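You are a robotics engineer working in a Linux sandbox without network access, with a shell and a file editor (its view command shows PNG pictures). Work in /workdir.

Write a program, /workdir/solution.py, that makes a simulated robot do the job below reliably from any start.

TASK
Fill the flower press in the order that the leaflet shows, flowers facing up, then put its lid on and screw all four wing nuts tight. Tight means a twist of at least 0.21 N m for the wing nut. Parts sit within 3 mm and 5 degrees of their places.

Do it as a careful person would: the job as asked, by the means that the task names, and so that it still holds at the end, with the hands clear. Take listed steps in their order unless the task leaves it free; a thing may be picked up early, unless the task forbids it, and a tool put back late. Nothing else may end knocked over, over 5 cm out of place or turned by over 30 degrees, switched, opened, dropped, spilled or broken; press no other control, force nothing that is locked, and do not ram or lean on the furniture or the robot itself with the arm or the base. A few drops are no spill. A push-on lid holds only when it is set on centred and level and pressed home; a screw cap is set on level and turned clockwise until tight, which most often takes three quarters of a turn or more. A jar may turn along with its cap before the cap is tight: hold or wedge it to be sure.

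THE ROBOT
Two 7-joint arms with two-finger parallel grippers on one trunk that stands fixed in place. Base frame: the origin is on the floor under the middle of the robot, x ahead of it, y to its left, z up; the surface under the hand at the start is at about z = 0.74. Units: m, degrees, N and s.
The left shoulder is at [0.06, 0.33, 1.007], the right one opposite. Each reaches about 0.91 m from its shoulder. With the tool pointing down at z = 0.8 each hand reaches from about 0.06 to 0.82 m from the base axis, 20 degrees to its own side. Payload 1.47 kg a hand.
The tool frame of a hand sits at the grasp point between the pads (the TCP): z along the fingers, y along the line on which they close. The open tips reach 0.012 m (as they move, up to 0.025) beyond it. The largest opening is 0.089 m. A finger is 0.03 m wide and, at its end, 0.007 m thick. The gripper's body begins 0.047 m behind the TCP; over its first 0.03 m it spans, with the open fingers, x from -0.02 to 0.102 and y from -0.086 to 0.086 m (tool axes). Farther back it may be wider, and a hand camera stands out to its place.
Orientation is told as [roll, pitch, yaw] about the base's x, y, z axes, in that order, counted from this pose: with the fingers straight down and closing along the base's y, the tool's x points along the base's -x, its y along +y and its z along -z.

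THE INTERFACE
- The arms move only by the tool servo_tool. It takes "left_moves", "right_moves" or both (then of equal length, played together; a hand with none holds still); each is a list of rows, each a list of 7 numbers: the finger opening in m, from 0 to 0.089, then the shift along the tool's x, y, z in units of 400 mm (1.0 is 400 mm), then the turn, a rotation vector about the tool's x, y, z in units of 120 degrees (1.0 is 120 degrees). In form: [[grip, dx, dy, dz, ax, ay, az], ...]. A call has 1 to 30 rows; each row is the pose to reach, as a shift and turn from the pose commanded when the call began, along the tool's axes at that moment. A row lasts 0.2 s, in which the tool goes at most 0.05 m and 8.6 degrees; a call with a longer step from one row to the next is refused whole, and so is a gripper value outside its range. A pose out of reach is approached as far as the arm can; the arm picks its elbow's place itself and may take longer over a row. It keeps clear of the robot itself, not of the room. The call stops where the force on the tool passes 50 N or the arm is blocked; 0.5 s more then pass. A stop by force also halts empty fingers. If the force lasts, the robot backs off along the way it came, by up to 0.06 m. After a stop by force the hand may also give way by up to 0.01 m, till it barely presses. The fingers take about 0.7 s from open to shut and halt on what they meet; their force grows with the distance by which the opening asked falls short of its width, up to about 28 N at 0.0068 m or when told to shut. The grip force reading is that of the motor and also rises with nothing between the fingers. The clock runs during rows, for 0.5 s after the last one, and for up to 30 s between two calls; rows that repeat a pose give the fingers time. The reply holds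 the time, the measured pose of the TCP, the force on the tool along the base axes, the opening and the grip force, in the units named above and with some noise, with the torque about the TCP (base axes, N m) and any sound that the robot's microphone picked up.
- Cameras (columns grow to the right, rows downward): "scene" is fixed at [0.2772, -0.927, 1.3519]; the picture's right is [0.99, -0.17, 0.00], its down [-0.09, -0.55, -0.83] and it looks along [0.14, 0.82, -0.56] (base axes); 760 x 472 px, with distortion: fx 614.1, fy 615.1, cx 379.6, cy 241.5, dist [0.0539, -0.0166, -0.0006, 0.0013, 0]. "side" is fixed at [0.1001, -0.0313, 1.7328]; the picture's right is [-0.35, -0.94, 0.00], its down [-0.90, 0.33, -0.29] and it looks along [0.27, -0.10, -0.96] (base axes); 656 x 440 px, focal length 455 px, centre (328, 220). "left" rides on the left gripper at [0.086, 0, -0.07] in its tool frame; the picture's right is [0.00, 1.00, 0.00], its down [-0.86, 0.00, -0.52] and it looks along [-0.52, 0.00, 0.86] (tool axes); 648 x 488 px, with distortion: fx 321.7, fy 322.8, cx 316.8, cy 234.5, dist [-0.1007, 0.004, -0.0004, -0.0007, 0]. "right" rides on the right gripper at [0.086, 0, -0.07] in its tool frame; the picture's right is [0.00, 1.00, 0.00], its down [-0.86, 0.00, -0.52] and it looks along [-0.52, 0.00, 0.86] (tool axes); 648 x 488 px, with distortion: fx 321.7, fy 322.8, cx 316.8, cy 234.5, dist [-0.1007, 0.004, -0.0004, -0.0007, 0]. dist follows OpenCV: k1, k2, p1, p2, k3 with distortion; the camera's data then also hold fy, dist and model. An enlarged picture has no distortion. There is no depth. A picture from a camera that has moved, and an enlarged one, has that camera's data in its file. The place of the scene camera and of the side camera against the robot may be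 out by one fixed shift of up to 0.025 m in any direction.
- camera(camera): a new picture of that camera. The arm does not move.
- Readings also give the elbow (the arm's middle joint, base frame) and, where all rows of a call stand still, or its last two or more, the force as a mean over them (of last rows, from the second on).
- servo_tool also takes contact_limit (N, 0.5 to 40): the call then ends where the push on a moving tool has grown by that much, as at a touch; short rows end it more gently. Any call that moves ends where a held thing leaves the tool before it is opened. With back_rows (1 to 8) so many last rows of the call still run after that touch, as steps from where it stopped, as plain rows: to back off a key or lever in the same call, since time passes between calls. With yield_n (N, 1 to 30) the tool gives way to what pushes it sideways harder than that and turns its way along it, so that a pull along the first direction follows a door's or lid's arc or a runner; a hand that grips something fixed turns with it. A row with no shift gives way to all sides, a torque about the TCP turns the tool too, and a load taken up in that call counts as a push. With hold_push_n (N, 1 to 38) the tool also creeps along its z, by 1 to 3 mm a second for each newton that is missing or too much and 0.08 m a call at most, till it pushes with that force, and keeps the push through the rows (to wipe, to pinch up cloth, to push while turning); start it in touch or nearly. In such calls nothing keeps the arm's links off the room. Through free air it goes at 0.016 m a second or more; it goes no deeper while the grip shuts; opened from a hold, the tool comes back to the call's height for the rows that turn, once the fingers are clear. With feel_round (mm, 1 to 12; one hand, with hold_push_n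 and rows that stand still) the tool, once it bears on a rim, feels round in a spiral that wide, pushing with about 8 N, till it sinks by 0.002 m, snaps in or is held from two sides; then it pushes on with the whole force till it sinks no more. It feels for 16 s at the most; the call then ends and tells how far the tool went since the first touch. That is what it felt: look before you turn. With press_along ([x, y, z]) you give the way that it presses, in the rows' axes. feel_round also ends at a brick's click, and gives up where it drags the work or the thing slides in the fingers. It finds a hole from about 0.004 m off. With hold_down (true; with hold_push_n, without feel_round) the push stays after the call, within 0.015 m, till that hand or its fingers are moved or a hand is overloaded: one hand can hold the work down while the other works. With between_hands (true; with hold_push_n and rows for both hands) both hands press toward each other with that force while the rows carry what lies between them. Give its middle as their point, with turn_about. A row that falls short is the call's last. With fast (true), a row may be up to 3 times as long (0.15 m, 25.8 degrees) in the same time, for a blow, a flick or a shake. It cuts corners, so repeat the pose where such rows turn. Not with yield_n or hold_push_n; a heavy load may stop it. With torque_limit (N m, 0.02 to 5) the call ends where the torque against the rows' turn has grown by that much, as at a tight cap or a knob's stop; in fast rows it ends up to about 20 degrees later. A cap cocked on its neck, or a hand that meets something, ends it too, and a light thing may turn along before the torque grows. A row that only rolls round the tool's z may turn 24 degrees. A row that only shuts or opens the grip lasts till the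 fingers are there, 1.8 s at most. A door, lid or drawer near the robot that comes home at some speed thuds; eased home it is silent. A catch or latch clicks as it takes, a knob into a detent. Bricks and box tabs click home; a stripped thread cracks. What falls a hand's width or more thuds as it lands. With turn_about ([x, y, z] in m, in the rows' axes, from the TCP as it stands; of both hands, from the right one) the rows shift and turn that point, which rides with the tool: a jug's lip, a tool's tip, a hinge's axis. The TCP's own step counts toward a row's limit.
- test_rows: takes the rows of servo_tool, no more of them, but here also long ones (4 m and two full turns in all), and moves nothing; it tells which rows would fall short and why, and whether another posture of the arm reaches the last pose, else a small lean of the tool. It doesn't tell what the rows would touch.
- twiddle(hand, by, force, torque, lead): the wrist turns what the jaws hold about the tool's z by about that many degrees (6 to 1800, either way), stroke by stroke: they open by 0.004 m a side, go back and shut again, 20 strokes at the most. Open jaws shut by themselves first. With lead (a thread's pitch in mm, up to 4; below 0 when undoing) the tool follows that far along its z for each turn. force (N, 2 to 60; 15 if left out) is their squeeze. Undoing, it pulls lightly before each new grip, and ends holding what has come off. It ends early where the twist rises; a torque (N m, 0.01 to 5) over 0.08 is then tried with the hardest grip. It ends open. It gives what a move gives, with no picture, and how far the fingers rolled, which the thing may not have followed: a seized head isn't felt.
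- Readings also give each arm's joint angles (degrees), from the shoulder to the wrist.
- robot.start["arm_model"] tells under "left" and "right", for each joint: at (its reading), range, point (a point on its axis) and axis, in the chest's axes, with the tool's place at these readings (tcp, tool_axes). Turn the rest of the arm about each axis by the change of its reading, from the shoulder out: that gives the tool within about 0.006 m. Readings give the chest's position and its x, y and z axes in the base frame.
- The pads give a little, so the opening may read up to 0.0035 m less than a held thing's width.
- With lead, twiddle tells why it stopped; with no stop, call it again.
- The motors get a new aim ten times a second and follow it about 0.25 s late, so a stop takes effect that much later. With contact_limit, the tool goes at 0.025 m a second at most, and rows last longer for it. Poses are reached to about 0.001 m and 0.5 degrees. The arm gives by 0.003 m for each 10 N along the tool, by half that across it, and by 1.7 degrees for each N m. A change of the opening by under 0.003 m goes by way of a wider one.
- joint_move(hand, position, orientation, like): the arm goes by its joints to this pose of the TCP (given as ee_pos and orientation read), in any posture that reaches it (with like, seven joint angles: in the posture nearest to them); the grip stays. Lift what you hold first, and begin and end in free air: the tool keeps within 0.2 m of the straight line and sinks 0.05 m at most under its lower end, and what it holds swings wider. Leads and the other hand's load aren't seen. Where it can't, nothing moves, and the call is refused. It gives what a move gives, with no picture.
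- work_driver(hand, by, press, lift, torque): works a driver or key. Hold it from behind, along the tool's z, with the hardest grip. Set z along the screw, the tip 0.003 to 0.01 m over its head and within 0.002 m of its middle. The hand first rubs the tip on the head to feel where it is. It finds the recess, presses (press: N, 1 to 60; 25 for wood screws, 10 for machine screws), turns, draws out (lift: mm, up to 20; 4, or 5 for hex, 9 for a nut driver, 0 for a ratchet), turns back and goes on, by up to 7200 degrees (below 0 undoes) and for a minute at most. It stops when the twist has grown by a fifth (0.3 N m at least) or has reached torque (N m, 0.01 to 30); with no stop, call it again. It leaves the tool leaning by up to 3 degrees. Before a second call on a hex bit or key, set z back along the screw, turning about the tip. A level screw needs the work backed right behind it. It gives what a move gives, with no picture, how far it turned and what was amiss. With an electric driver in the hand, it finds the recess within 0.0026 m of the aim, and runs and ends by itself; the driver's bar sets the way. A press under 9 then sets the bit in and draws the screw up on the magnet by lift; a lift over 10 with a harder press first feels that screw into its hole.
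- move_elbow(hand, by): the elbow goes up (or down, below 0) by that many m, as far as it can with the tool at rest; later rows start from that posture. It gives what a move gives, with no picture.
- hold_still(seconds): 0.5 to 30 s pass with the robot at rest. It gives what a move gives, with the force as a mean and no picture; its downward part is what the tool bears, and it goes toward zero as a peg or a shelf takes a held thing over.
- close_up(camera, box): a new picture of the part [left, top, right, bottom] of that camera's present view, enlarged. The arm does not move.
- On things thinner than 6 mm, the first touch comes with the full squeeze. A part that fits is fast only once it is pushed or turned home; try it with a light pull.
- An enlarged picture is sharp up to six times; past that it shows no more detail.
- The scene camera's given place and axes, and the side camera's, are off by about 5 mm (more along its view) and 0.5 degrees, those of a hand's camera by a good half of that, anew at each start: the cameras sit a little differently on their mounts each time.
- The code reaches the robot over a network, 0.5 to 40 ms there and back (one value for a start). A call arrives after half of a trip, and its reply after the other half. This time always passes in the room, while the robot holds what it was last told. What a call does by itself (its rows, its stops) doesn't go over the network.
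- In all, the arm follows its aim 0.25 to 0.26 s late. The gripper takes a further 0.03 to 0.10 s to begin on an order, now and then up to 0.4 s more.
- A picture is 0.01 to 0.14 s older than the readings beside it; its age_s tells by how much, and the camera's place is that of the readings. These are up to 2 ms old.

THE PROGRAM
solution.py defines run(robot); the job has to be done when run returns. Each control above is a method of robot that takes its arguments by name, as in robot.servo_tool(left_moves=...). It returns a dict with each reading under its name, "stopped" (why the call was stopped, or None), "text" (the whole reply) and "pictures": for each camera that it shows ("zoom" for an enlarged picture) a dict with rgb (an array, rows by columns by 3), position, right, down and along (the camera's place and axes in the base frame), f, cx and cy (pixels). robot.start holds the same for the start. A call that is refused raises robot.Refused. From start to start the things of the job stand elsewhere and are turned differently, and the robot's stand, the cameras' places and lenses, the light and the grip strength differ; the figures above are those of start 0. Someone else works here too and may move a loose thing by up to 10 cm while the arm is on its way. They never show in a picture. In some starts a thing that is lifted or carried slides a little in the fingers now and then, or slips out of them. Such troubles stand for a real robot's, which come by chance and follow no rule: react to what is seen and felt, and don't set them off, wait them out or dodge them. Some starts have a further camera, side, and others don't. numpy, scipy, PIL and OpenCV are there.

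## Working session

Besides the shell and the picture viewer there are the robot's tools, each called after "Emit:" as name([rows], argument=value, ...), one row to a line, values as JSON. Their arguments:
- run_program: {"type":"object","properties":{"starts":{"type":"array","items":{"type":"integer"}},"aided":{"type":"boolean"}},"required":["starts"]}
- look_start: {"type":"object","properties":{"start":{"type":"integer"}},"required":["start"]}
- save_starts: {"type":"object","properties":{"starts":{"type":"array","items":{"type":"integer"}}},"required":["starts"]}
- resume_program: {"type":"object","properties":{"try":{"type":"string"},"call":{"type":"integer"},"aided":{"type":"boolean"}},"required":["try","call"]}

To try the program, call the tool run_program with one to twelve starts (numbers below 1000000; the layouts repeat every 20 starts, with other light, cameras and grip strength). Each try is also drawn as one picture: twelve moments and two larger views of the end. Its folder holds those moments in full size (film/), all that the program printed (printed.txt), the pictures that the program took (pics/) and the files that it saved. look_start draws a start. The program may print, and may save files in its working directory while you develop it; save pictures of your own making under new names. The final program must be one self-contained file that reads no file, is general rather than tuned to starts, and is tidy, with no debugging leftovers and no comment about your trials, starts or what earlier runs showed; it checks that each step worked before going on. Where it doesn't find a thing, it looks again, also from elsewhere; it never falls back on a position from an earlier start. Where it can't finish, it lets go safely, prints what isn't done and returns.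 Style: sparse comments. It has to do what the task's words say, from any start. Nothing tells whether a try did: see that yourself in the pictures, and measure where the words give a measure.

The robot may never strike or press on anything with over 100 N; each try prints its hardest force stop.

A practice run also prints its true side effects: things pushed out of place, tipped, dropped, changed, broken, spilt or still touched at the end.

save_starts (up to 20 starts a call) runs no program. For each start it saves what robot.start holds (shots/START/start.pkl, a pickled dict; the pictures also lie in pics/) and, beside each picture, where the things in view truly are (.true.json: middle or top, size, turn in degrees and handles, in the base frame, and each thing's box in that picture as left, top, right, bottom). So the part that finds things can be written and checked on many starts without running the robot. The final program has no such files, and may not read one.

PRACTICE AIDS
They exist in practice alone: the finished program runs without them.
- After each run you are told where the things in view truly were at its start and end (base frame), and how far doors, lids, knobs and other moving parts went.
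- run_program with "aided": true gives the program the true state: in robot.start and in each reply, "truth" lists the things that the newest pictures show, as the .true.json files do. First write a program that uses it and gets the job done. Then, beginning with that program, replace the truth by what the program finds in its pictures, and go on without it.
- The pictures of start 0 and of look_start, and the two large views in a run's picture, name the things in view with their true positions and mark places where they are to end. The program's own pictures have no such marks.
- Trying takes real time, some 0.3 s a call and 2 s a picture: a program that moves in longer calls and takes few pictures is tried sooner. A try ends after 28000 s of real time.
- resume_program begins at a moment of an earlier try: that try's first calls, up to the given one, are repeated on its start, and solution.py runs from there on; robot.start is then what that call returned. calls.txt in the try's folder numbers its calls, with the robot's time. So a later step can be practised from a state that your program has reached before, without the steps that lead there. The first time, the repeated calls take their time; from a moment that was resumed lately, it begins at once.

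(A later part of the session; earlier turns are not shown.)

```bash
cd /workdir && cat src/b_vision.py; cat build.sh; ls dev runs
```

```text
def outline(corners, z=0.0, piece=0.01, closed=True):
    """A counter-clockwise outline as short pieces: both ends and a point 1 m out from the middle."""
    points = [vec(x, y, z) for x, y in corners]
    pieces = []
    for a, b in zip(points, points[1:] + points[:1] * closed):
        marks = np.linspace(a, b, max(1, round(np.linalg.norm(b - a) / piece)) + 1)
        pieces += [(p, q, (p + q) / 2 + unit(np.cross(b - a, Z))) for p, q in zip(marks, marks[1:])]
    return np.array(pieces)


def all_round(shape):
    return np.concatenate([shape @ rot(Z, 90 * k).T for k in range(4)])


def circle(x, y, radius, count=8):
    return [(x + radius * np.cos(a), y + radius * np.sin(a)) for a in np.arange(count) * 2 * np.pi / count]


def split(shape):
    middle = shape[:, :2].mean(1)
    return middle, shape[:, 2] - middle


FLAT = SHEET_HALF - CHAMFER
SHEET = all_round(outline([(SHEET_HALF, -FLAT), (SHEET_HALF, FLAT), (FLAT, SHEET_HALF)], closed=False))
TURNS = [Pose(R=rot(Z, turn)) for turn in (0, 90, -90, 180)]
OVER = Pose(R=rot(Y, 180))
STANDING = Pose((0, 0, SHEET_HALF), rot(Y, -90))
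SIDES = all_round(outline([(PLATE_HALF, -0.035), (PLATE_HALF, 0.035)], closed=False))
STOPS = all_round(outline([(0.074, 0.045), (0.074, 0.074), (0.045, 0.074)], closed=False))
BASE = np.concatenate([SIDES, STOPS])
RIM = all_round(outline([(PLATE_HALF, -0.06), (PLATE_HALF, 0.06)], closed=False))
BOLT_TIP = outline(circle(0, 0, 0.002, 12))
BOLT_TIPS = all_round(BOLT_TIP + (BOLT_AT, BOLT_AT, BOLT_HEIGHT))
HOLES = all_round(outline(circle(BOLT_AT, BOLT_AT, 0.0042, 12)[::-1]))
HELD_LID = np.concatenate([HOLES, RIM[np.abs(RIM[:, 0, 0]) > 0.065]])
BAR = outline([(0.009, -0.055), (0.009, 0.055), (-0.009, 0.055), (-0.009, -0.055)], 0.016)
WOOD, BROWN = vec(1.47, 1, 0.62), 0.16
FLOWERS = {"pansy": vec(0, -1, 1), "fern": vec(-1, 1, 0), "marigold": vec(1, 0, -1)}
FLOWER_CELLS = (0, 0), (44, -104), (44, 0)


def warmth(rgb):
    return (rgb[..., 0] - rgb[..., 2]) / (rgb[..., 0] + rgb[..., 2] + 20)


def wood_edge(inner, outer):
    return np.clip((warmth(inner) - warmth(outer)) / 0.3, -1, 1)


def any_edge(inner, outer):
    change = np.linalg.norm(inner - outer, axis=-1) / (np.linalg.norm(inner + outer, axis=-1) + 40)
    return change / (change + 0.03)


def brown_edge(inner, outer):
    return any_edge(inner, outer) * (warmth(inner) > BROWN)


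def card_edge(inner, outer):
    """A brown edge whose inner side is plain, unlike wood."""
    return brown_edge(inner, outer) * (1 - any_edge(inner, np.roll(inner, 1, -2)))


def white_edge(inner, outer):
    return any_edge(inner, outer) * (np.abs(warmth(inner) - 0.04) < 0.13) * (inner[..., 1] > outer[..., 1])


def scan(view, pose, shape, spread, step, edge, count=1):
    """The best (score, pose) pairs on a grid of shifts and turns, by the contrast across an outline."""
    middle, normal = split(shape)
    probes = np.stack([middle - 0.8 * step * normal, middle + 0.8 * step * normal])
    xs, ys, turns = (np.linspace(-s, s, 2 * int(np.ceil(s / d)) + 1)
                     for s, d in zip(spread, (step, step, np.degrees(step / 0.06))))
    scores = np.zeros((len(xs), len(ys), len(turns)))
    for (i, x), (k, turn) in itertools.product(enumerate(xs), enumerate(turns)):
        points = (pose.slid(x, 0, turn) @ probes)[:, None] + ys[:, None, None] * pose.R[:, 1]
        inner, outer = map(view.sample, view.project(points))
        scores[i, :, k] = np.nan_to_num(edge(inner, outer)).mean(1)
    found = []
    for _ in range(count):
        i, j, k = np.unravel_index(scores.argmax(), scores.shape)
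        found.append((scores[i, j, k], pose.slid(xs[i], ys[j], turns[k])))
        scores[np.hypot(xs[:, None] - xs[i], ys - ys[j]) < 0.04] = -1
    return found


def trace(view, shape, reach):
    """Where the first sharp edge crosses each piece: which pieces have one, its pixel, its normal in m per pixel."""
    (middle, outward), ends = split(shape), view.project(shape[:, :2])
    tangent = ends[:, 1] - ends[:, 0]
    side = tangent[:, ::-1] * (1, -1) / np.linalg.norm(tangent, axis=1, keepdims=True)
    side *= np.sign((side * (view.project(middle + 0.001 * outward) - view.project(middle))).sum(1, keepdims=True))
    scale = np.linalg.norm(middle - view.camera.p, axis=1, keepdims=True) / view.focal[0]
    across = np.linspace(-1, 1, 41) * np.maximum(reach / scale, 5)
    strips = np.linspace(ends[:, 0], ends[:, 1], 9)[1:-1, :, None] + across[..., None] * side[:, None]
    slope = np.linalg.norm(np.gradient(np.mean([view.sample(s) for s in strips], 0), axis=1), axis=-1)
    slope = ndimage.gaussian_filter1d(np.nan_to_num(slope), 1.5, axis=1)
    peaks = (slope == ndimage.maximum_filter1d(slope, 7, axis=1)) & (slope >= 0.4 * slope.max(1, keepdims=True))
    peak = peaks.argmax(1)
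    height = slope[np.arange(len(peak)), peak]
    weight = np.maximum(slope - 0.7 * height[:, None], 0) * (np.abs(np.arange(41) - peak[:, None]) <= 6) + 1e-9
    seen = (peak > 2) & (peak < 38) & (height > 2 * np.percentile(slope, 25, 1)) & (slope.min(1) > 0)
    spot = ends.mean(1) + side * ((weight * across).sum(1) / weight.sum(1))[:, None]
    return seen, spot[seen], (side * scale)[seen]


def refine(views, pose, shape, reach, free=(0, 1, 5)):
    """The pose that lays an outline, slightly grown or shrunk, on the pictures' edges; the share that agrees."""
    def moved(d):
        step = np.zeros(6)
        step[list(free)] = d[:-1]
        return pose @ Pose(step[:3] / 1000, Rotation.from_rotvec(step[3:], degrees=True).as_matrix())

    def misses(d):
        points = moved(d) @ (middle + outward * d[-1] / 1000)
        parts = [((view.project(points[seen]) - pixels) * normals).sum(1)
                 for view, (seen, pixels, normals) in zip(views, edges)]
        return np.append(1000 * np.concatenate(parts), 0.3 * len(views) * d[-1])

    middle, outward = split(shape)
    for width in (reach, 0.6 * reach):
        edges = [trace(view, pose @ shape, width) for view in views]
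        scales = np.concatenate([np.linalg.norm(normals, axis=1) for _, _, normals in edges])
        if len(scales) < 8:
            return pose, 0.0
        rough = least_squares(misses, np.zeros(len(free) + 1), loss="soft_l1", f_scale=0.3)
        fit = least_squares(misses, rough.x, loss="cauchy", f_scale=0.2)
        pose = moved(fit.x)
    return pose, (np.abs(fit.fun[:-1]) < 1500 * scales).sum() / len(shape) / len(views)


def locate(view, guess, shape, shift, turn, step=0.001, edge=any_edge):
    pose = scan(view, guess, shape, (shift, shift, turn), step, edge)[0][1]
    return refine([view], pose, shape, min(2.5 * step, 0.001 + step))


def hunt(views, shape, edge, area, spread, count, guess=None):
    """Plates that lie in this area at any slope, as (share of edges that agrees, pose), by a random search."""
    def frames(d):
        slope = Rotation.from_rotvec(d[:, 3:] * (1, 1, 0))
        return (slope * Rotation.from_rotvec(d[:, 3:] * Z)).as_matrix()

    def contrast(d, reach):
        probes = np.stack([middle - reach * normal, middle + reach * normal])[:, None] @ frames(d).transpose(0, 2, 1)
        return sum(np.nan_to_num(edge(*map(view.sample, view.project(probes + d[:, None, :3])))).mean(1) for view in views)

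    middle, normal = split(shape[::2])
    random = np.random.default_rng(0)
    slope = random.normal(size=(count, 2)) * random.choice((0.2, 0.2, 0.6), (count, 1))
    height = 0.06 * np.sin(np.linalg.norm(slope, axis=1)) + random.uniform(-0.004, 0.018, count)
    places = np.c_[random.uniform(-1, 1, (count, 2)) * spread, height]
    d = np.c_[area @ places, slope, random.uniform(0, np.pi / 2, count)]
    scores = np.concatenate([contrast(part, 0.009) for part in np.array_split(d, count // 5000 + 1)])
    d = d[np.argsort(-scores)[:150]]
    if guess:
        slope = swing(Z, guess.R[:, 2])
        d[-10:] = *guess.p, *np.radians(turn_of(slope)[:2]), np.radians(heading((slope.T @ guess.R)[:, 0]))
    for reach in np.geomspace(0.008, 0.0012, 20):
        steps = random.normal(size=(len(d), 24, 6)) * reach * (0.4, 0.4, 0.4, 8, 8, 6) * np.linspace(0, 1.5, 24)[:, None]
        scores = contrast((d[:, None] + steps).reshape(-1, 6), reach).reshape(len(d), -1)
        d = d + steps[np.arange(len(d)), scores.argmax(1)]
    found, d = [], d[np.argsort(-scores.max(1))]
    while len(d) and len(found) < 6:
        found.append(refine(views, Pose(d[0, :3], frames(d)[0]), shape, 0.0025, range(6))[::-1])
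        d = d[np.abs((d - d[0])[:, :5] / (0.01, 0.01, 0.01, 0.15, 0.15)).max(1) > 1]
    found.sort(key=lambda pair: -pair[0])
    return [(agreed, pose) for k, (agreed, pose) in enumerate(found)
            if all(np.linalg.norm(pose.p - better.p) > 0.005 for _, better in found[:k])]


def follow_slide(view, tool, held, shape):
    """The pose in the hand of a thing that may have slid between the fingers; the share of edges that agrees."""
    pads = tool @ Pose(R=rot(X, 90))
    thing = pads.inverse() @ tool @ held
    shape = thing @ shape
    shifted = refine([view], scan(view, pads, shape, (0.065, 0, 0), 0.001, any_edge)[0][1], shape, 0.002, [0])
    tipped = locate(view, scan(view, pads, shape, (0.065, 0.02, 20), 0.002, any_edge)[0][1], shape, 0.003, 3)
    slid, agreed = tipped if tipped[1] > shifted[1] + 0.1 else shifted
    return tool.inverse() @ slid @ thing, agreed


def find_base(view, area, spread):
    """The best match in this area for the top of the press's base, known by the stops at its corners; (score, pose)."""
    rough = [pose for _, pose in scan(view, area, BASE[::2], spread, 0.005, wood_edge, 4)]
    return max((scan(view, pose, BASE, (0.006, 0.006, 5), 0.002, wood_edge)[0] for pose in rough),
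               key=lambda found: found[0])


def far_sides(view, base):
    """The top edges of the base that stand against the board in this view."""
    middle, normal = split(SIDES)
    return SIDES[((base.inverse() @ view.camera.p - middle) * normal).sum(1) < 0]


def calibrate(views, base, height_doubt):
    """The error of a hand camera's mount and the pose of the base, from views of the base."""
    def unpack(d):
        mount = Pose(d[:3] / 1000, Rotation.from_rotvec(d[3:6], degrees=True).as_matrix())
        return mount, base.slid(d[6] / 1000, d[7] / 1000, d[8], d[9] / 1000), vec(1 + d[10] / 66, 1 + d[10] / 66, 1)

    def misses(d):
        mount, pose, size = unpack(d)
        parts = [((view.project(pose @ (middle * size), view.given @ mount) - pixels) * normals).sum(1)
                 for view, (middle, pixels, normals) in zip(views, edges)]
        miss = 1000 * np.concatenate(parts)
        doubt = d / (2, 2, 4, 0.2, 0.2, 0.2, 20, 20, 20, height_doubt, 0.3)
        return np.concatenate([miss / (1 + (miss / outlier) ** 2) ** 0.4, 0.25 * doubt])

    scans = [[scan(view, base + z * Z, BASE, (0.018, 0.018, 2), 0.0015, wood_edge)[0] for view in views]
             for z in np.linspace(-0.016, 0.016, 7)]
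    poses = [pose for _, pose in max(scans, key=lambda found: sum(score for score, _ in found))]
    d = np.zeros(11)
    for reach, outlier in ((0.003, 3.0), (0.0015, 0.4)):
        edges = []
        for view, pose in zip(views, poses):
            sides = far_sides(view, pose)
            seen, pixels, normals = trace(view, pose @ sides, reach)
            edges.append((split(sides)[0][seen], pixels, normals))
        fit = least_squares(misses, d)
        d = fit.x
        mount, pose, _ = unpack(d)
        poses = [pose] * len(views)
        for view in views:
            view.camera = view.given @ mount
    if (np.abs(fit.fun[:-11]) < 0.3).sum() < 12 * len(views):
        raise Trouble("the base of the press is not seen clearly")
    return mount, pose


def colour_balance(views, base):
    """The gains that give the wood of the base its usual colour."""
    wood = np.nanmedian([view.flat(base, (0.04, 0.04), 0.004)[0] for view in views], (0, 1, 2))
    return WOOD * wood[1] / wood


def read_leaflet(view, base):
    """The flowers in the order of the leaflet's steps."""
    slant = base @ Pose((0.29, 0, 0.116), rot(Y, -54) @ rot(Z, 180))
    page = np.nan_to_num(view.flat(slant, (0.19, 0.33), 0.002)[0])
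    blooms = {}
    for name, tint in FLOWERS.items():
        colour = cv2.GaussianBlur((page @ tint).astype(np.float32), (0, 0), 2.5)
        around = np.max([ndimage.shift(colour, step, order=1, mode="nearest") for step in circle(0, 0, 11)[1:]], 0)
        blooms[name] = ndimage.maximum_filter(colour - around, 21) / max((colour - around).max(), 8)

    def match(order):
        cells = [ndimage.shift(blooms[name], np.negative(cell), order=0) for name, cell in zip(order, FLOWER_CELLS)]
        return np.min(cells, 0).max()

    *_, second, best = sorted(itertools.permutations(FLOWERS), key=match)
    return best if match(best) > max(0.5, 1.3 * match(second)) else None


def kind_of(view, sheet):
    """What the upper face of a plate shows: "wood", "card", the name of a flower, or None."""
    face, _ = view.flat(sheet, (0.05, 0.05), 0.002)
    middle, border = face[8:-8, 8:-8], face[10:-10, [0, 1, -2, -1]].reshape(-1, 3)
    paper = np.nanmedian(border, 0)
    if warmth(paper) > BROWN:
        green = np.nan_to_num(middle[..., 1]) + 1
        return "card" if np.median(np.abs(green / cv2.GaussianBlur(green, (0, 0), 4) - 1)) < 0.029 else "wood"
    shade = np.nan_to_num(middle.reshape(-1, 3) / paper, nan=1)
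    ink = shade[shade.min(1) < 0.7]
    if len(ink) < 0.2 * len(shade):
        return None
    pansy, fern, marigold = np.array(list(FLOWERS.values())) @ ink.T / (ink.sum(1) + 0.3)
    shares = {"pansy": np.mean(pansy > 0.1), "fern": 0.7 * np.mean(fern > 0.03),
              "marigold": np.mean((marigold > 0.15) & (fern < -0.05))}
    return max(shares, key=shares.get) if max(shares.values()) > 0.25 else None


def print_of(view, sheet):
    """The pattern on a sheet's face, in a form fit for comparing."""
    face = np.nan_to_num(view.flat(sheet, (0.046, 0.046), 0.002)[0])
    ink = cv2.GaussianBlur(np.clip(face / (np.percentile(face, 85, (0, 1)) + 1), 0.3, 0.8), (0, 0), 1)
    return unit(ink - ink.mean((0, 1)) + 1e-9)


def find_sheets(view, area, spread):
    """The sheets that stand on edge in this area of the board: (kind, pose of the sheet)."""
    shape, sheets = STANDING @ SHEET, []
    for score, rough in scan(view, area, shape, spread, 0.003, any_edge, 6):
        foot, agreed = locate(view, rough, shape[shape[:, 0, 2] > 0.035], 0.004, 4)
        kind = kind_of(view, foot @ STANDING) if score > 0.6 and agreed > 0.7 else None
        if kind not in (None, "wood") and all(np.linalg.norm((foot @ STANDING).p - other.p) > 0.04 for _, other in sheets):
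            sheets.append((kind, foot @ STANDING))
    return sheets


def along_bar(views, lid):
    """The pose of the lid's top, turned so that its y runs along the bar."""
    return max((lid.slid(0, 0, turn) for turn in (0, 90)),
               key=lambda way: sum(scan(view, way, BAR, (0.003, 0.003, 0), 0.001, any_edge)[0][0] for view in views))


WING = vec((6, 1), (14, 8), (15, 10), (15, 14.8), (13.7, 16.6), (10.4, 17), (8, 15.5), (5.3, 8)) / 1000
NUT = [np.array([(x, y, z) for x, y in circle(0, 0, 0.0063, 16) for z in (0, 0.0076)]),
       *(np.array([(side * u, y, v) for u, v in WING for y in (-0.0014, 0.0014)]) for side in (1, -1))]
NUT_MIDDLE, WING_TIPS = vec(0, 0, 0.008), vec(0, 0, 0.0124)


def yellowness(rgb):
    return (rgb[..., 1] - rgb[..., 2]) / (np.abs(rgb[..., 0] - rgb[..., 2]) + 5)


def brass(view):
    rgb = view.rgb
    metal = np.clip((warmth(rgb) - 0.2) / 0.14, 0, 1) * np.clip((yellowness(rgb) - 0.43) / 0.07, 0, 1)
    bright = rgb[..., 1] - np.median(rgb[..., 1])
    glint = ((rgb[..., 1] > 235) & (bright > 40)) | ((yellowness(rgb) > 0.72) & (warmth(rgb) > 0.05) & (bright > 25))
    return cv2.resize(np.maximum(metal, glint), None, fx=0.5, fy=0.5, interpolation=cv2.INTER_AREA)


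def silhouette(view, parts, size):
    image = np.zeros(size, np.uint8)
    for part in parts:
        pixels = np.clip((view.project(part) - 0.5) * 8, -1e5, 1e5).astype(np.int32)
        cv2.fillConvexPoly(image, cv2.convexHull(pixels), 255, cv2.LINE_AA, 4)
    return image.astype(np.float32) / 255


def nut_match(views, masks, pose, margin=13):
    """From 0 to 1, how well the brass in the pictures fills a nut's shape and ends at its border."""
    total = 0.0
    for view, mask in zip(views, masks):
        inside = silhouette(view, [pose @ part for part in NUT], mask.shape)
        border = cv2.dilate(inside, np.ones((margin, margin))) - inside
        total += (inside * mask).sum() / (inside.sum() + (border * mask).sum() + 1)
    return total / len(views)


def blob_middle(views, masks, near):
    """The point where the patches of brass nearest to a point meet in these views."""
    crosses, sides = [], []
    for view, mask in zip(views, masks):
        solid = ndimage.binary_opening(ndimage.binary_closing(mask > 0.7, iterations=3), iterations=3)
        _, _, stats, centres = cv2.connectedComponentsWithStats(solid.astype(np.uint8))
        longest, area = stats[:, 2:4].max(1), stats[:, 4]
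        pixels = 2 * centres[(area > 200) & (area > 0.12 * longest ** 2) & (longest < 160)] + 0.5
        if not len(pixels):
            return near
        pixel = pixels[np.linalg.norm(pixels - view.project(near), axis=1).argmin()]
        ray = unit(view.camera.R @ np.append((pixel - view.centre) / view.focal, 1))
        crosses.append(np.eye(3) - np.outer(ray, ray))
        sides.append(crosses[-1] @ view.camera.p)
    return np.linalg.solve(np.sum(crosses, 0), np.sum(sides, 0))


def fit_nut(views, near):
    """The pose of a nut (origin under the hub, x along the wings) that lies near this point, and the match."""
    def pose_of(d):
        R = rot(Z, 5 * d[3]) @ rot(X, 5 * d[4]) @ rot(Y, 5 * d[5])
        return Pose(middle + d[:3] / 1000 - R @ NUT_MIDDLE, R)

    def improve(d, size, rounds):
        corners = d + size * np.vstack([np.zeros(6), np.eye(6)])
        fit = minimize(lambda d: -nut_match(views, masks, pose_of(d)), d, method="Nelder-Mead",
                       options={"initial_simplex": corners, "maxfev": rounds, "xatol": 0.05})
        return fit.fun, fit.x

    masks = [brass(view) for view in views]
    middle, results = blob_middle(views, masks, near), []
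    for lean, span in ((0, 180), (90, 360), (119, 360)):
        guesses = [vec(0, 0, 0, yaw / 5, lean / 5, 0) for yaw in range(0, span, 10)]
        results.append(improve(max(guesses, key=lambda d: nut_match(views, masks, pose_of(d))), 1.5, 250))
    pose = pose_of(improve(min(results, key=lambda result: result[0])[1], 0.8, 400)[1])
    return pose, nut_match(views, masks, pose, 37)


def brass_spots(view, plane, half):
    """Small lone patches of brass on a plane as (score, point), and all points of brass or wood."""
    image, points = view.flat(plane, half, 0.001)
    image = np.nan_to_num(image)
    warm = np.clip((warmth(image) - 0.1) / 0.2, 0, 1)
    glint = (yellowness(image) > 0.72) & (warmth(image) > 0.08)
    metal = np.maximum(warm * np.clip((yellowness(image) - 0.46) / 0.08, 0, 1), glint).astype(np.float32)
    distance = np.hypot(*np.mgrid[-24:25, -24:25])
    core, ring = (mask / mask.sum() for mask in (distance < 7.5, (distance > 17) & (distance < 24)))
    score = cv2.filter2D(metal, -1, core - 1.5 * ring, borderType=cv2.BORDER_CONSTANT)
    peaks = (score == ndimage.maximum_filter(score, 25)) & (score > 0.2)
    return list(zip(score[peaks], points[peaks])), points[::2, ::2][warm[::2, ::2] > 0.9]


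def clutter_round(view, plate, plane):
    """The points of a plane where brass or wood is seen beside a sheet."""
    points = brass_spots(view, plane, (0.16, 0.16))[1]
    eye, local = plate.inverse() @ view.camera.p, plate.inverse() @ points
    x, y, _ = np.abs(eye + (local - eye) * eye[2] / (eye - local)[:, 2:]).T
    return points[(np.maximum(x, y) > SHEET_HALF + 0.003) | (x + y > SHEET_HALF + FLAT + 0.004)]


def nut_on_bolt(view, base, corner):
    """The heading of the wings of the nut on this bolt, or None if it bears no nut."""
    def colours(points):
        return np.nan_to_num(view.sample(view.project(bolt @ points)))

    def brass_at(points):
        rgb = colours(points)
        yellow = np.clip((yellowness(rgb) - yellowness(wood) - 0.02) / 0.08, 0, 1) * (warmth(rgb) > 0.15)
        return np.maximum(yellow, rgb[..., 1] > 1.2 * wood[1])

    bolt = base.slid(*np.multiply(corner, BOLT_AT), z=BOLT_HEIGHT)
    wood = np.percentile(colours(np.array([[(x, y, -0.007) for x, y in circle(0, 0, 0.0105, 36)]]))[0], 60, 0)
    if brass_at(np.array([[(x, y, 0.003) for x, y in circle(0, 0, 0.0052, 24)]])).mean() < 0.35:
        return None
    wings = np.array([(u, y, 0.011) for u in np.linspace(-0.014, 0.014, 15) for y in (-0.001, 0, 0.001) if abs(u) > 0.007])
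    fill = brass_at(np.array([wings @ rot(Z, yaw).T for yaw in range(180)])).mean(1)
    return base.yaw + ndimage.gaussian_filter1d(fill, 4, mode="wrap").argmax()
#!/bin/bash
cd /workdir
if [ "$1" = final ]; then cat src/a_core.py src/b_vision.py src/c_job.py > solution.py
else cat src/a_core.py src/b_vision.py src/c_job.py dev/hooks.py dev/opts.py ${1:+dev/$1.py} dev/spy.py > solution.py; fi
python3 -m pyflakes solution.py 2>/dev/null | head; python3 -c "import ast;ast.parse(open('solution.py').read())"
dev:
d1.py
drop.py
drop2.py
e1.py
e2.py
e3.py
e4.py
e5.py
e6.py
e7.py
fake.py
hooks.py
kin.py
lib0.py
lib1.py
model0.py
opts.py
r1.py
r2.py
spy.py
why.py

runs:
002_start0
003_start0
004_start0
005_start0
005_start21
005_start42
005_start63
006_start0
006_start10
006_start9
007_start0
008_start0
009_start0
010_start0
011_start1
011_start7
011_start8
012_start1
012_start7
012_start8
013_start8
014_start1
014_start12
014_start15
014_start18
014_start19
014_start4
014_start5
014_start6
014_start7
015_start0
016_start0
017_start0
017_start1
017_start8
018_start20
018_start22
018_start30
018_start31
018_start33
018_start37
019_start37
020_start22
021_start41
021_start46
021_start47
021_start48
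021_start49
021_start50
021_start54
021_start56
022_start46
023_start46
024_start46
025_start61
025_start64
025_start67
025_start68
025_start69
025_start70
025_start72
025_start73
025_start74
025_start76
025_start79
025_start83
026_start103
026_start80
026_start81
026_start82
026_start84
026_start85
026_start86
026_start87
026_start89
026_start90
026_start91
026_start92
027_start120
027_start121
027_start122
027_start123
027_start124
027_start125
027_start126
027_start127
027_start129
027_start130
028_start142
028_start143
028_start145
028_start146
028_start147
028_start149
028_start150
028_start151
028_start154
028_start155
028_start157
028_start158
```

```bash
cd /workdir && cat lg.py dev/spy.py dev/hooks.py dev/opts.py; ls runs/028_start147; python3 lg.py runs/028_start147/log.txt 'nut|Trouble|!' | tail -30
```

```text
import sys,re
# compact view of stroke lines
out=[];cur=[]
for l in open(sys.argv[1]):
    m=re.match(r'\s+stroke (\S+) .*Mz (\S+) q7 (\S+) w (\S+)',l)
    if m: cur.append('%s:%s/%s'%(m[1],m[2],m[4])); continue
    if cur and ('run_down' in l or 'firm_up' in l): l=l.rstrip()+'   '+' '.join(cur)+'\n'; cur=[]
    if re.search(sys.argv[2] if len(sys.argv)>2 else '.',l): print(l.rstrip()[:260])

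# ---- dev spy: wraps Job methods for logging
import traceback, functools
_run = run
SP = [None]
def fmt(v):
    if isinstance(v, Pose): return 'P(%.1f,%.1f,%.1f|%s)' % (*v.p * 1000, ','.join('%.1f' % a for a in turn_of(v.R)))
    if isinstance(v, Arm): return v.name
    if isinstance(v, View): return 'view'
    if isinstance(v, list) and len(v) > 3 and isinstance(v[0], Pose): return 'T%d' % len(v)
    if isinstance(v, (tuple, list)): return '(' + ' '.join(map(fmt, v)) + ')'
    if isinstance(v, (float, np.floating)): return '%.4g' % v
    return str(v)
def tline(word, origin=None):
    S = SP[0]
    o = np.zeros(3) if origin is None else origin
    return ' | '.join('%s %d,%d,%d y%d t%d' % (t['name'].split()[0][:4] if 'blot' in t['name'] else t['name'].split()[-1][:4], *np.round((vec(*t['centre']) - o) * 1000), t['yaw'], t['tilt']) for t in S.truth if word(t))
def stack():
    S = SP[0]; b = things(S.truth, 'base')
    if b:
        c = vec(*b[0]['centre']); c[2] = 0.757
        log('   TRUTH', b[0]['centre'], b[0]['yaw'], tline(lambda t: np.hypot(*(vec(*t['centre']) - c)[:2]) < 0.09 and 'board' not in t['name'] and 'base' not in t['name'], c))
DEPTH = [0]
def wrapm(cls, name, after=None, tag=True):
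    f = getattr(cls, name) if cls else globals()[name]
    @functools.wraps(f)
    def g(*a, **k):
        S = SP[0]; old = S.tag
        if cls and tag: S.tag = name
        DEPTH[0] += 1
        try: r = f(*a, **k)
        except Trouble as e:
            log('TROUBLE in', name, e, 'q', S.q('left'), S.q('right')); raise
        finally: S.tag = old; DEPTH[0] -= 1
        log(' ' * DEPTH[0] + '#%d t%.0f' % (S.n, S.last['time']), name, fmt(a[1:] if cls else ()), '->', fmt(r))
        if after: after(*a)
        return r
    setattr(cls, name, g) if cls else globals().__setitem__(name, g)
for n in [n for n in vars(Job) if not n.startswith('_') and callable(getattr(Job, n)) and n not in QUIET]:
    wrapm(Job, n, (lambda *a: stack()) if n in ('see_top', 'see_bolts', 'lid_is_on') else (lambda *a: log('   TRUTH', tline(lambda t: 'nut' in t['name']))) if n == 'see_nut' else (lambda s, *a: log('   spots', np.round(np.array(s.spots)[:, :2] * 1000).astype(int).tolist() if s.spots else [])) if n == 'survey' else None)
def peek(name):
    f = getattr(Job, name)
    def g(s, *a, **k):
        S = SP[0]
        if AIDED[0]:
            old = S.tag; S.tag = 'peek_' + name; arm = a[0] if isinstance(a[0], Arm) else s.driver
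            S.camera(camera=arm.name); S.tag = old
            held = [v for v in a if isinstance(v, Pose)]
            if held:
                e = arm.pose @ held[0]; lid = 'lid' in name; p = e @ (vec(0, 0, 0.0035) if lid else NUT_MIDDLE)
                log('   HELD', name, 'yaw %.0f tilt %.0f:' % (e.yaw, tilt(e)), tline(lambda t: ('lid' if lid else 'nut') in t['name'] and np.linalg.norm(t['centre'] - p) < 0.05, p))
            else: stack()
        return f(s, *a, **k)
    setattr(Job, name, g)
AIDED = [False]
for n in PEEK: peek(n)
_press = Arm.press
def press(s, force, *a, **k):
    z = s.pose.p[2]; f = s.force; _press(s, force, *a, **k); log('     press z %.1f -> %.1f' % (1000 * z, 1000 * s.pose.p[2]), 'xy', s.pose.p[:2], 'F', f, s.force, 'M', s.moment)
Arm.press = press
_stroke = Job.stroke
def stroke(s, *a, **k):
    t0 = s.turned[a[0]]; r = _stroke(s, *a, **k); A = s.driver; log('        stroke %.0f' % (s.turned[a[0]] - t0), np.round(A.pose.p * 1000, 1), 'F', A.force, 'Mz', A.moment[2], 'q7', A.last_joint, 'w %.1f' % (A.width * 1000)); return r
Job.stroke = stroke
for n in LOUD: wrapm(None, n)
_fly, _settle = Arm.fly, Arm.settle
def fly(s, goal, posture):
    _fly(s, goal, posture); log('     fly', s.name, 't%.0f' % SP[0].last['time'], SP[0].q(s.name), 'err %.1f' % (1000 * np.linalg.norm(s.pose.p - goal.p)))
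def settle(s, goal, *a, **k):
    n = SP[0].n; _settle(s, goal, *a, **k); log('     settle', SP[0].n - n, np.round((s.pose.p - goal.p) * 1000, 1), SP[0].q(s.name), 'F', s.force)
Arm.fly, Arm.settle = fly, settle
def run(robot):
    t0 = time.time(); S = SP[0] = Spy(robot); AIDED[0] = 'truth' in robot.start
    try: (MAIN or _run)(S)
    except Exception: log(traceback.format_exc()); print('EXC', traceback.format_exc()[-300:])
    log('END t%.0f real %.0f calls %d' % (S.last['time'], time.time() - t0, S.n))


# ---- dev hooks
import pickle, time
np.set_printoptions(precision=4, suppress=True, linewidth=220)
LOG = open('log.txt', 'w')
def log(*a): print(*a, file=LOG, flush=True)
class Spy:
    def __init__(s, robot):
        s.r = robot; s.start = robot.start; s.Refused = robot.Refused; s.n = 0; s.tag = ''; s.meta = []; s.last = robot.start
        s.truth = robot.start.get('truth', [])
    def __getattr__(s, name):
        f = getattr(s.r, name)
        def call(**kw):
            try: r = f(**kw)
            except s.Refused as e:
                log('REFUSED', name, str(e)[:200]); raise
            s.n += 1; s.last = {**s.last, **r}
            ex = [l for l in r['text'].split('\n') if not l.startswith(('time', 'left_', 'right_', 'chest', 'left joints', 'right joints', 'stopped')) and 'times;' not in l and l]
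            if name in ('close_up', 'camera'): ex = []
            if r.get('stopped') or ex: log('  #%d t%.0f' % (s.n, s.last['time']), (r.get('stopped') or '')[:60], str(ex)[:250] if ex else '')
            if r.get('pictures'):
                s.truth = r.get('truth', [])
                for k, p in r['pictures'].items():
                    s.meta.append(dict(n=s.n, tag=s.tag, key=k, cam=kw.get('camera'), pic={a: b for a, b in p.items() if a != 'rgb'}, reply={a: b for a, b in s.last.items() if a not in ('pictures', 'text', 'arm_model')}, fresh='time' in r))
                pickle.dump(s.meta, open('meta.pkl', 'wb'))
            return r
        return call
    def q(s, n): return np.round(s.last[n + '_joint angles']).astype(int)
def things(truth, word): return [t for t in truth if word in t['name']]
QUIET = ('other', 'do', 'nearest', 'use', 'find_plates', 'scoops', 'layable', 'clears', 'untried', 'map_out', 'meeting', 'fits', 'free_spots', 'driver_grips', 'moving_grips', 'place_for', 'retry', 'tilted_place', 'bolt', 'nut_grip', 'hover', 'stroke', 'lower_edge', 'lid_plan', 'visit', 'leave', 'upright', 'base')
LOUD = ('calibrate', 'fit_nut', 'follow_slide')
MAIN = None
PEEK = ('start_nut', 'put_nut')
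calls.txt
film
film.png
log.txt
meta.pkl
pics
printed.txt
solution.py
TROUBLE in take_nut a nut lies where no hand can take it q [-26 -18  -2 119   0  79 -57] [  -8    8   56  140   90   32 -111]
TROUBLE in seat_nut a nut lies where no hand can take it q [-26 -18  -2 119   0  79 -57] [  -8    8   56  140   90   32 -111]
   TRUTH [0.48, -0.035, 0.768] -90.0 card 1,-1,11 y-90 t0 | pans 1,1,4 y-90 t0 | card 0,0,6 y-91 t0 | fern 1,1,9 y-90 t0 | card 0,-2,1 y-91 t0 | mari 0,1,14 y-90 t0 | lid 1,0,27 y89 t0 | nut 54,52,33 y-75 t0 | nut -53,-53,33 y-89 t0 | nut 53,-54,33 y91 t0
   #624 t1254 fit_nut () -> (P(314.5,217.5,747.3|87.7,-28.4,-27.9) 0.939)
  #624 t1254 see_nut (right [0.3143 0.2132 0.7533]) -> P(314.5,217.5,747.0|87.7,-28.4,-27.9)
   TRUTH nut 534,17,790 y-75 t0 | nut 427,-88,790 y-89 t0 | nut 533,-89,790 y91 t0 | nut 309,211,746 y144 t90
TROUBLE in nut_plan a nut lies where no hand can take it q [-25 -18  -2 119   0  79 -57] [ -11    8   59  140   90   30 -110]
TROUBLE in take_nut a nut lies where no hand can take it q [-25 -18  -2 119   0  79 -57] [ -11    8   59  140   90   30 -110]
TROUBLE in seat_nut a nut lies where no hand can take it q [-25 -18  -2 119   0  79 -57] [ -11    8   59  140   90   30 -110]
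   TRUTH [0.48, -0.035, 0.768] -90.0 card 1,-1,11 y-90 t0 | pans 1,1,4 y-90 t0 | card 0,0,6 y-91 t0 | fern 1,1,9 y-90 t0 | card 0,-2,1 y-91 t0 | mari 0,1,14 y-90 t0 | lid 1,0,27 y89 t0 | nut 54,52,33 y-75 t0 | nut -53,-53,33 y-89 t0 | nut 53,-54,33 y91 t0
   #647 t1291 fit_nut () -> (P(314.5,217.5,746.9|88.4,-28.8,-27.9) 0.9411)
  #647 t1291 see_nut (right [0.3135 0.2131 0.7533]) -> P(314.5,217.5,747.1|88.4,-28.8,-27.9)
   TRUTH nut 534,17,790 y-75 t0 | nut 427,-88,790 y-89 t0 | nut 533,-89,790 y91 t0 | nut 309,211,746 y144 t90
TROUBLE in nut_plan a nut lies where no hand can take it q [-24 -18  -3 119  -1  79 -57] [  -6    7   54  140   91   31 -110]
TROUBLE in take_nut a nut lies where no hand can take it q [-24 -18  -3 119  -1  79 -57] [  -6    7   54  140   91   31 -110]
TROUBLE in seat_nut a nut lies where no hand can take it q [-24 -18  -3 119  -1  79 -57] [  -6    7   54  140   91   31 -110]
   TRUTH [0.48, -0.035, 0.768] -90.0 card 1,-1,11 y-90 t0 | pans 1,1,4 y-90 t0 | card 0,0,6 y-91 t0 | fern 1,1,9 y-90 t0 | card 0,-2,1 y-91 t0 | mari 0,1,14 y-90 t0 | lid 1,0,27 y89 t0 | nut 54,52,33 y-75 t0 | nut -53,-53,33 y-89 t0 | nut 53,-54,33 y91 t0
   #671 t1332 fit_nut () -> (P(314.6,217.7,747.0|87.5,-28.4,-28.0) 0.941)
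  #671 t1332 see_nut (right [0.3123 0.2112 0.7533]) -> P(314.6,217.7,747.0|87.5,-28.4,-28.0)
   TRUTH nut 534,17,790 y-75 t0 | nut 427,-88,790 y-89 t0 | nut 533,-89,790 y91 t0 | nut 309,211,746 y144 t90
TROUBLE in nut_plan a nut lies where no hand can take it q [-25 -18  -2 119  -1  79 -57] [  -5    7   53  140   91   31 -111]
TROUBLE in take_nut a nut lies where no hand can take it q [-25 -18  -2 119  -1  79 -57] [  -5    7   53  140   91   31 -111]
TROUBLE in seat_nut a nut lies where no hand can take it q [-25 -18  -2 119  -1  79 -57] [  -5    7   53  140   91   31 -111]
   TRUTH [0.48, -0.035, 0.768] -90.0 card 1,-1,11 y-90 t0 | pans 1,1,4 y-90 t0 | card 0,0,6 y-91 t0 | fern 1,1,9 y-90 t0 | card 0,-2,1 y-91 t0 | mari 0,1,14 y-90 t0 | lid 1,0,27 y89 t0 | nut 54,52,33 y-75 t0 | nut -53,-53,33 y-89 t0 | nut 53,-54,33 y91 t0
   #695 t1368 fit_nut () -> (P(314.8,217.6,747.2|87.2,-28.3,-28.1) 0.9387)
  #695 t1368 see_nut (right [0.3151 0.2134 0.7533]) -> P(314.8,217.6,746.9|87.2,-28.3,-28.1)
   TRUTH nut 534,17,790 y-75 t0 | nut 427,-88,790 y-89 t0 | nut 533,-89,790 y91 t0 | nut 309,211,746 y144 t90
TROUBLE in nut_plan a nut lies where no hand can take it q [-25 -18  -2 119  -1  79 -57] [ -10    7   58  140   91   31 -110]
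TROUBLE in take_nut a nut lies where no hand can take it q [-25 -18  -2 119  -1  79 -57] [ -10    7   58  140   91   31 -110]
TROUBLE in seat_nut a nut lies where no hand can take it q [-25 -18  -2 119  -1  79 -57] [ -10    7   58  140   91   31 -110]
```

```bash
cd /workdir && grep -n "" runs/028_start147/log.txt | awk -F: '$1>0' | grep -n -m1 "no hand" ; python3 lg.py runs/028_start147/log.txt | grep -B32 -m1 "no hand" | cut -c1-240
```

```text
250:250:TROUBLE in nut_plan a nut lies where no hand can take it q [-25 -18  -2 119  -1  79 -57] [  -9    6   57  141   91   32 -110]
  #413 t886 nut_plan (P(315.1,215.9,747.4|-66.7,-78.8,70.7) right) -> (right P(302.8,214.4,768.2|179.6,11.2,0.0) 0.038 P(354.9,206.6,755.4|-51.3,99.7,-94.5))
  #414 t891  ['right hand out of reach, approached as far as the arm can: row 10 (row 10: joint 1 at its end (1 is at the shoulder); short by 0.01 m and 7.0 degrees)']
TROUBLE in pick_nut the right arm did not get through: out of reach q [-25 -18  -2 119  -1  79 -57] [175 -57 -95 108 -60  63  74]
TROUBLE in take_nut the right arm did not get through: out of reach q [-25 -18  -2 119  -1  79 -57] [175 -57 -95 108 -60  63  74]
TROUBLE in seat_nut the right arm did not get through: out of reach q [-25 -18  -2 119  -1  79 -57] [175 -57 -95 108 -60  63  74]
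#415 t893 let_go () -> None
  #417 t895 overhead (right) -> view
 #417 t895 see_bolts () -> None
   TRUTH [0.48, -0.035, 0.768] -90.0 card 1,-2,11 y-90 t0 | pans 1,1,4 y-90 t0 | card 0,0,6 y-91 t0 | fern 1,1,9 y-90 t0 | card 0,-2,1 y-91 t0 | mari 0,1,14 y-90 t0 | lid 1,0,27 y89 t0 | nut 54,52,33 y-75 t0 | nut -53,-53,33 y-89 t0 | nut 5
     fly right t905 [-27 -18  -1 119   0  79 -58] err 1.0
     fly left t917 [-25 -18  -2 119  -1  79 -57] err 0.4
  #431 t922 survey (0.1) -> None
   spots [[309, 215]]
   #435 t928 fit_nut () -> (P(315.1,215.2,747.1|-50.7,-81.6,57.9) 0.9275)
  #435 t928 see_nut (right [0.3094 0.215  0.7533]) -> P(315.1,215.2,747.3|-50.7,-81.6,57.9)
   TRUTH nut 534,17,790 y-75 t0 | nut 427,-88,790 y-89 t0 | nut 533,-89,790 y91 t0 | nut 306,215,746 y96 t90
  #435 t928 nut_plan (P(315.1,215.2,747.3|-50.7,-81.6,57.9) right) -> (right P(302.7,214.0,768.9|8.8,-179.8,-0.0) 0.038 P(354.8,186.6,760.1|-67.0,93.4,-109.9))
     settle 6 [1.9 0.3 3.3] [  37   45   35   95  -32   51 -100] F [ 0.1 -6.7 16.1]
TROUBLE in pick_nut the right hand does not hold what it should q [-25 -18  -2 119  -1  79 -57] [  37   44   35   95  -31   51 -101]
TROUBLE in take_nut the right hand does not hold what it should q [-25 -18  -2 119  -1  79 -57] [  37   44   35   95  -31   51 -101]
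TROUBLE in seat_nut the right hand does not hold what it should q [-25 -18  -2 119  -1  79 -57] [  37   44   35   95  -31   51 -101]
#450 t956 let_go () -> None
  #452 t960 overhead (right) -> view
 #452 t960 see_bolts () -> None
   TRUTH [0.48, -0.035, 0.768] -90.0 card 1,-1,11 y-90 t0 | pans 1,1,4 y-90 t0 | card 0,0,6 y-91 t0 | fern 1,1,9 y-90 t0 | card 0,-2,1 y-91 t0 | mari 0,1,14 y-90 t0 | lid 1,0,27 y89 t0 | nut 54,52,33 y-75 t0 | nut -53,-53,33 y-89 t0 | nut 5
     fly right t967 [-26 -18  -1 119   0  79 -58] err 1.2
     fly left t977 [-26 -18  -2 119  -1  79 -57] err 1.2
  #466 t982 survey (-0.04) -> None
   spots [[315, 213]]
   #472 t993 fit_nut () -> (P(314.5,217.7,747.1|-34.8,-106.2,107.2) 0.9396)
  #472 t993 see_nut (right [0.3152 0.2131 0.7533]) -> P(314.5,217.7,746.9|-34.8,-106.2,107.2)
   TRUTH nut 534,17,790 y-75 t0 | nut 427,-88,790 y-89 t0 | nut 533,-89,790 y91 t0 | nut 309,211,746 y144 t90
TROUBLE in nut_plan a nut lies where no hand can take it q [-25 -18  -2 119  -1  79 -57] [  -9    6   57  141   91   32 -110]
```

```bash
cd /workdir && python3 lg.py runs/028_start146/log.txt 'TROUBLE|survey|spots|pick_nut|put_nut|see_nut|seat_nut|add_|retrieve|TRUTH nut' | cut -c1-200 | head -70
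```

```text
#97 t203 add_sheet (card 3) -> None
#125 t253 add_sheet (pansy 1) -> None
TROUBLE in carry_sheet the left arm did not get through: stopped in row 8 (left hand): the held thing left the tool; the commanded pose is now the measured one q [ -18   24   13  124   70   77 -100] [
TROUBLE in place_sheet the left arm did not get through: stopped in row 8 (left hand): the held thing left the tool; the commanded pose is now the measured one q [ -18   24   13  124   70   77 -100] [
TROUBLE in scoop_sheet the left hand does not hold what it should q [-13  22   6 138  85  58 -68] [-27 -18  -1 119   0  79 -58]
TROUBLE in retrieve_sheet the left hand does not hold what it should q [-13  22   6 138  85  58 -68] [-27 -18  -1 119   0  79 -58]
TROUBLE in place_sheet the left hand does not hold what it should q [-13  22   6 138  85  58 -68] [-27 -18  -1 119   0  79 -58]
TROUBLE in scoop_sheet the left hand does not hold what it should q [-10  20   3 142  87  58 -69] [-27 -18  -1 119   0  79 -58]
TROUBLE in retrieve_sheet the left hand does not hold what it should q [-10  20   3 142  87  58 -69] [-27 -18  -1 119   0  79 -58]
TROUBLE in place_sheet the left hand does not hold what it should q [-10  20   3 142  87  58 -69] [-27 -18  -1 119   0  79 -58]
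TROUBLE in scoop_sheet the left hand does not hold what it should q [-11  24   4 134  85  58 -65] [-27 -18  -1 119   0  79 -58]
TROUBLE in retrieve_sheet the left hand does not hold what it should q [-11  24   4 134  85  58 -65] [-27 -18  -1 119   0  79 -58]
TROUBLE in place_sheet the left hand does not hold what it should q [-11  24   4 134  85  58 -65] [-27 -18  -1 119   0  79 -58]
TROUBLE in scoop_sheet the left hand does not hold what it should q [-10  20   6 142  94  55 -69] [-26 -18  -1 119   0  79 -58]
TROUBLE in retrieve_sheet the left hand does not hold what it should q [-10  20   6 142  94  55 -69] [-26 -18  -1 119   0  79 -58]
TROUBLE in place_sheet the left hand does not hold what it should q [-10  20   6 142  94  55 -69] [-26 -18  -1 119   0  79 -58]
  #296 t617 retrieve_sheet (T8) -> (left P(-20.0,0.0,76.2|-90.0,0.0,0.0))
#317 t654 add_sheet (card 2) -> None
#344 t706 add_sheet (fern 1) -> None
#373 t762 add_sheet (card 1) -> None
#401 t813 add_sheet (marigold 1) -> None
#423 t860 add_lid () -> None
  #440 t884 survey (0.02) -> None
   spots [[622, -158], [360, -407], [556, -463], [598, 75]]
  #444 t889 see_nut (right [ 0.6219 -0.1577  0.7542]) -> P(622.5,-159.8,748.2|0.0,0.0,102.9)
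   TRUTH nut 598,75,756 y10 t0 | nut 623,-159,756 y-77 t0 | nut 358,-407,749 y163 t9 | nut 557,-463,756 y59 t0
  #453 t905 pick_nut (right P(622.5,-159.8,782.2|140.8,-112.1,0.0) 0.011 P(622.5,-159.8,748.2|0.0,0.0,102.9)) -> P(-0.9,-0.0,34.1|0.0,179.8,0.0)
#469 t936 seat_nut ((-1 -1)) -> None
  #490 t1000 see_nut (right [ 0.3601 -0.407   0.7542]) -> P(359.2,-408.0,741.2|-11.9,1.3,163.3)
   TRUTH nut 598,75,756 y10 t0 | nut 475,-238,790 y-93 t0 | nut 358,-407,749 y163 t9 | nut 557,-463,756 y59 t0
  #495 t1011 pick_nut (right P(354.4,-406.8,774.8|176.8,-25.3,12.9) 0.011 P(359.2,-408.0,741.2|-11.9,1.3,163.3)) -> P(0.2,0.0,33.0|0.0,179.7,0.0)
#506 t1034 seat_nut ((1 1)) -> None
  #528 t1101 see_nut (right [ 0.5564 -0.463   0.7542]) -> P(556.2,-464.3,748.2|0.0,0.0,59.5)
   TRUTH nut 598,75,756 y10 t0 | nut 475,-238,790 y-93 t0 | nut 581,-132,790 y83 t0 | nut 556,-463,756 y59 t0
  #534 t1115 pick_nut (right P(556.2,-464.3,782.2|89.3,-156.3,-0.0) 0.011 P(556.2,-464.3,748.2|0.0,0.0,59.5)) -> P(0.3,0.0,34.7|0.0,180.0,0.0)
TROUBLE in start_nut the right arm did not get through: stopped in row 17 (right hand): the held thing left the tool; the commanded pose is now the measured one q [-24 -18  -3 119  -1  79 -57] [ 110  
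TROUBLE in seat_nut the right arm did not get through: stopped in row 17 (right hand): the held thing left the tool; the commanded pose is now the measured one q [-24 -18  -3 119  -1  79 -57] [ 110  -
  #546 t1132 see_nut (right [0.5983 0.0745 0.7532]) -> P(597.9,74.3,748.2|0.0,0.0,11.1)
   TRUTH nut 598,75,756 y10 t0 | nut 475,-238,790 y-93 t0 | nut 581,-132,790 y83 t0 | nut 565,-397,756 y139 t0
TROUBLE in pick_nut the right arm did not get through: out of reach q [-24 -18  -3 119  -1  79 -57] [ 175  -71  -93   70  -72   89 -112]
TROUBLE in take_nut the right arm did not get through: out of reach q [-24 -18  -3 119  -1  79 -57] [ 175  -71  -93   70  -72   89 -112]
TROUBLE in seat_nut the right arm did not get through: out of reach q [-24 -18  -3 119  -1  79 -57] [ 175  -71  -93   70  -72   89 -112]
TROUBLE in overhead the right arm did not get through: out of reach q [-24 -18  -3 119  -1  79 -57] [ 175  -71  -93   70  -72   90 -112]
TROUBLE in see_bolts the right arm did not get through: out of reach q [-24 -18  -3 119  -1  79 -57] [ 175  -71  -93   70  -72   90 -112]
TROUBLE in seat_nut the right arm did not get through: out of reach q [-24 -18  -3 119  -1  79 -57] [ 175  -71  -93   70  -72   90 -112]
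TROUBLE in overhead the right arm did not get through: out of reach q [-24 -18  -3 119  -1  79 -57] [ 176  -70  -93   69  -71   90 -112]
TROUBLE in see_bolts the right arm did not get through: out of reach q [-24 -18  -3 119  -1  79 -57] [ 176  -70  -93   69  -71   90 -112]
TROUBLE in seat_nut the right arm did not get through: out of reach q [-24 -18  -3 119  -1  79 -57] [ 176  -70  -93   69  -71   90 -112]
TROUBLE in overhead the right arm did not get through: out of reach q [-24 -18  -3 119  -1  79 -57] [ 176  -72  -89   68  -74   93 -112]
TROUBLE in see_bolts the right arm did not get through: out of reach q [-24 -18  -3 119  -1  79 -57] [ 176  -72  -89   68  -74   93 -112]
TROUBLE in seat_nut the right arm did not get through: out of reach q [-24 -18  -3 119  -1  79 -57] [ 176  -72  -89   68  -74   93 -112]
  #570 t1178 survey (0.1) -> None
   spots [[564, -396], [597, 73]]
  #576 t1188 see_nut (right [ 0.5636 -0.3962  0.7542]) -> P(564.7,-398.2,748.2|0.0,0.0,139.0)
   TRUTH nut 598,75,756 y10 t0 | nut 475,-238,790 y-93 t0 | nut 581,-132,790 y83 t0 | nut 565,-397,756 y139 t0
  #581 t1198 pick_nut (right P(565.4,-402.4,782.9|-160.4,59.9,7.5) 0.011 P(564.7,-398.2,748.2|0.0,0.0,139.0)) -> P(1.1,0.0,34.7|-0.0,-172.1,0.0)
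   HELD put_nut yaw 139 tilt 6: nut 0,1,0 y139 t5
  #586 t1205 put_nut (right P(1.1,0.0,34.7|-0.0,-172.1,0.0) P(559.9,-425.2,748.2|0.0,0.0,139.0) 0.011) -> None
  #590 t1211 see_nut (right [ 0.5599 -0.4252  0.7562]) -> P(559.6,-425.5,748.2|0.0,0.0,138.5)
   TRUTH nut 598,75,756 y10 t0 | nut 475,-238,790 y-93 t0 | nut 581,-132,790 y83 t0 | nut 560,-425,756 y139 t0
  #596 t1223 pick_nut (right P(559.6,-425.5,782.2|168.3,-63.8,0.0) 0.011 P(559.6,-425.5,748.2|0.0,0.0,138.5)) -> P(-0.4,0.0,35.0|0.0,-180.0,-0.0)
#610 t1249 seat_nut ((1 -1)) -> None
  #629 t1310 see_nut (right [0.5966 0.0735 0.7532]) -> P(597.6,74.2,748.2|0.0,0.0,11.0)
   TRUTH nut 598,75,756 y10 t0 | nut 475,-237,790 y-93 t0 | nut 581,-131,790 y83 t0 | nut 581,-237,790 y86 t0
  #634 t1322 pick_nut (right P(597.6,74.2,782.2|17.2,-179.2,-0.0) 0.011 P(597.6,74.2,748.2|0.0,0.0,11.0)) -> P(0.2,-0.0,33.6|0.0,-179.8,0.0)
#648 t1346 seat_nut ((-1 1)) -> None
```

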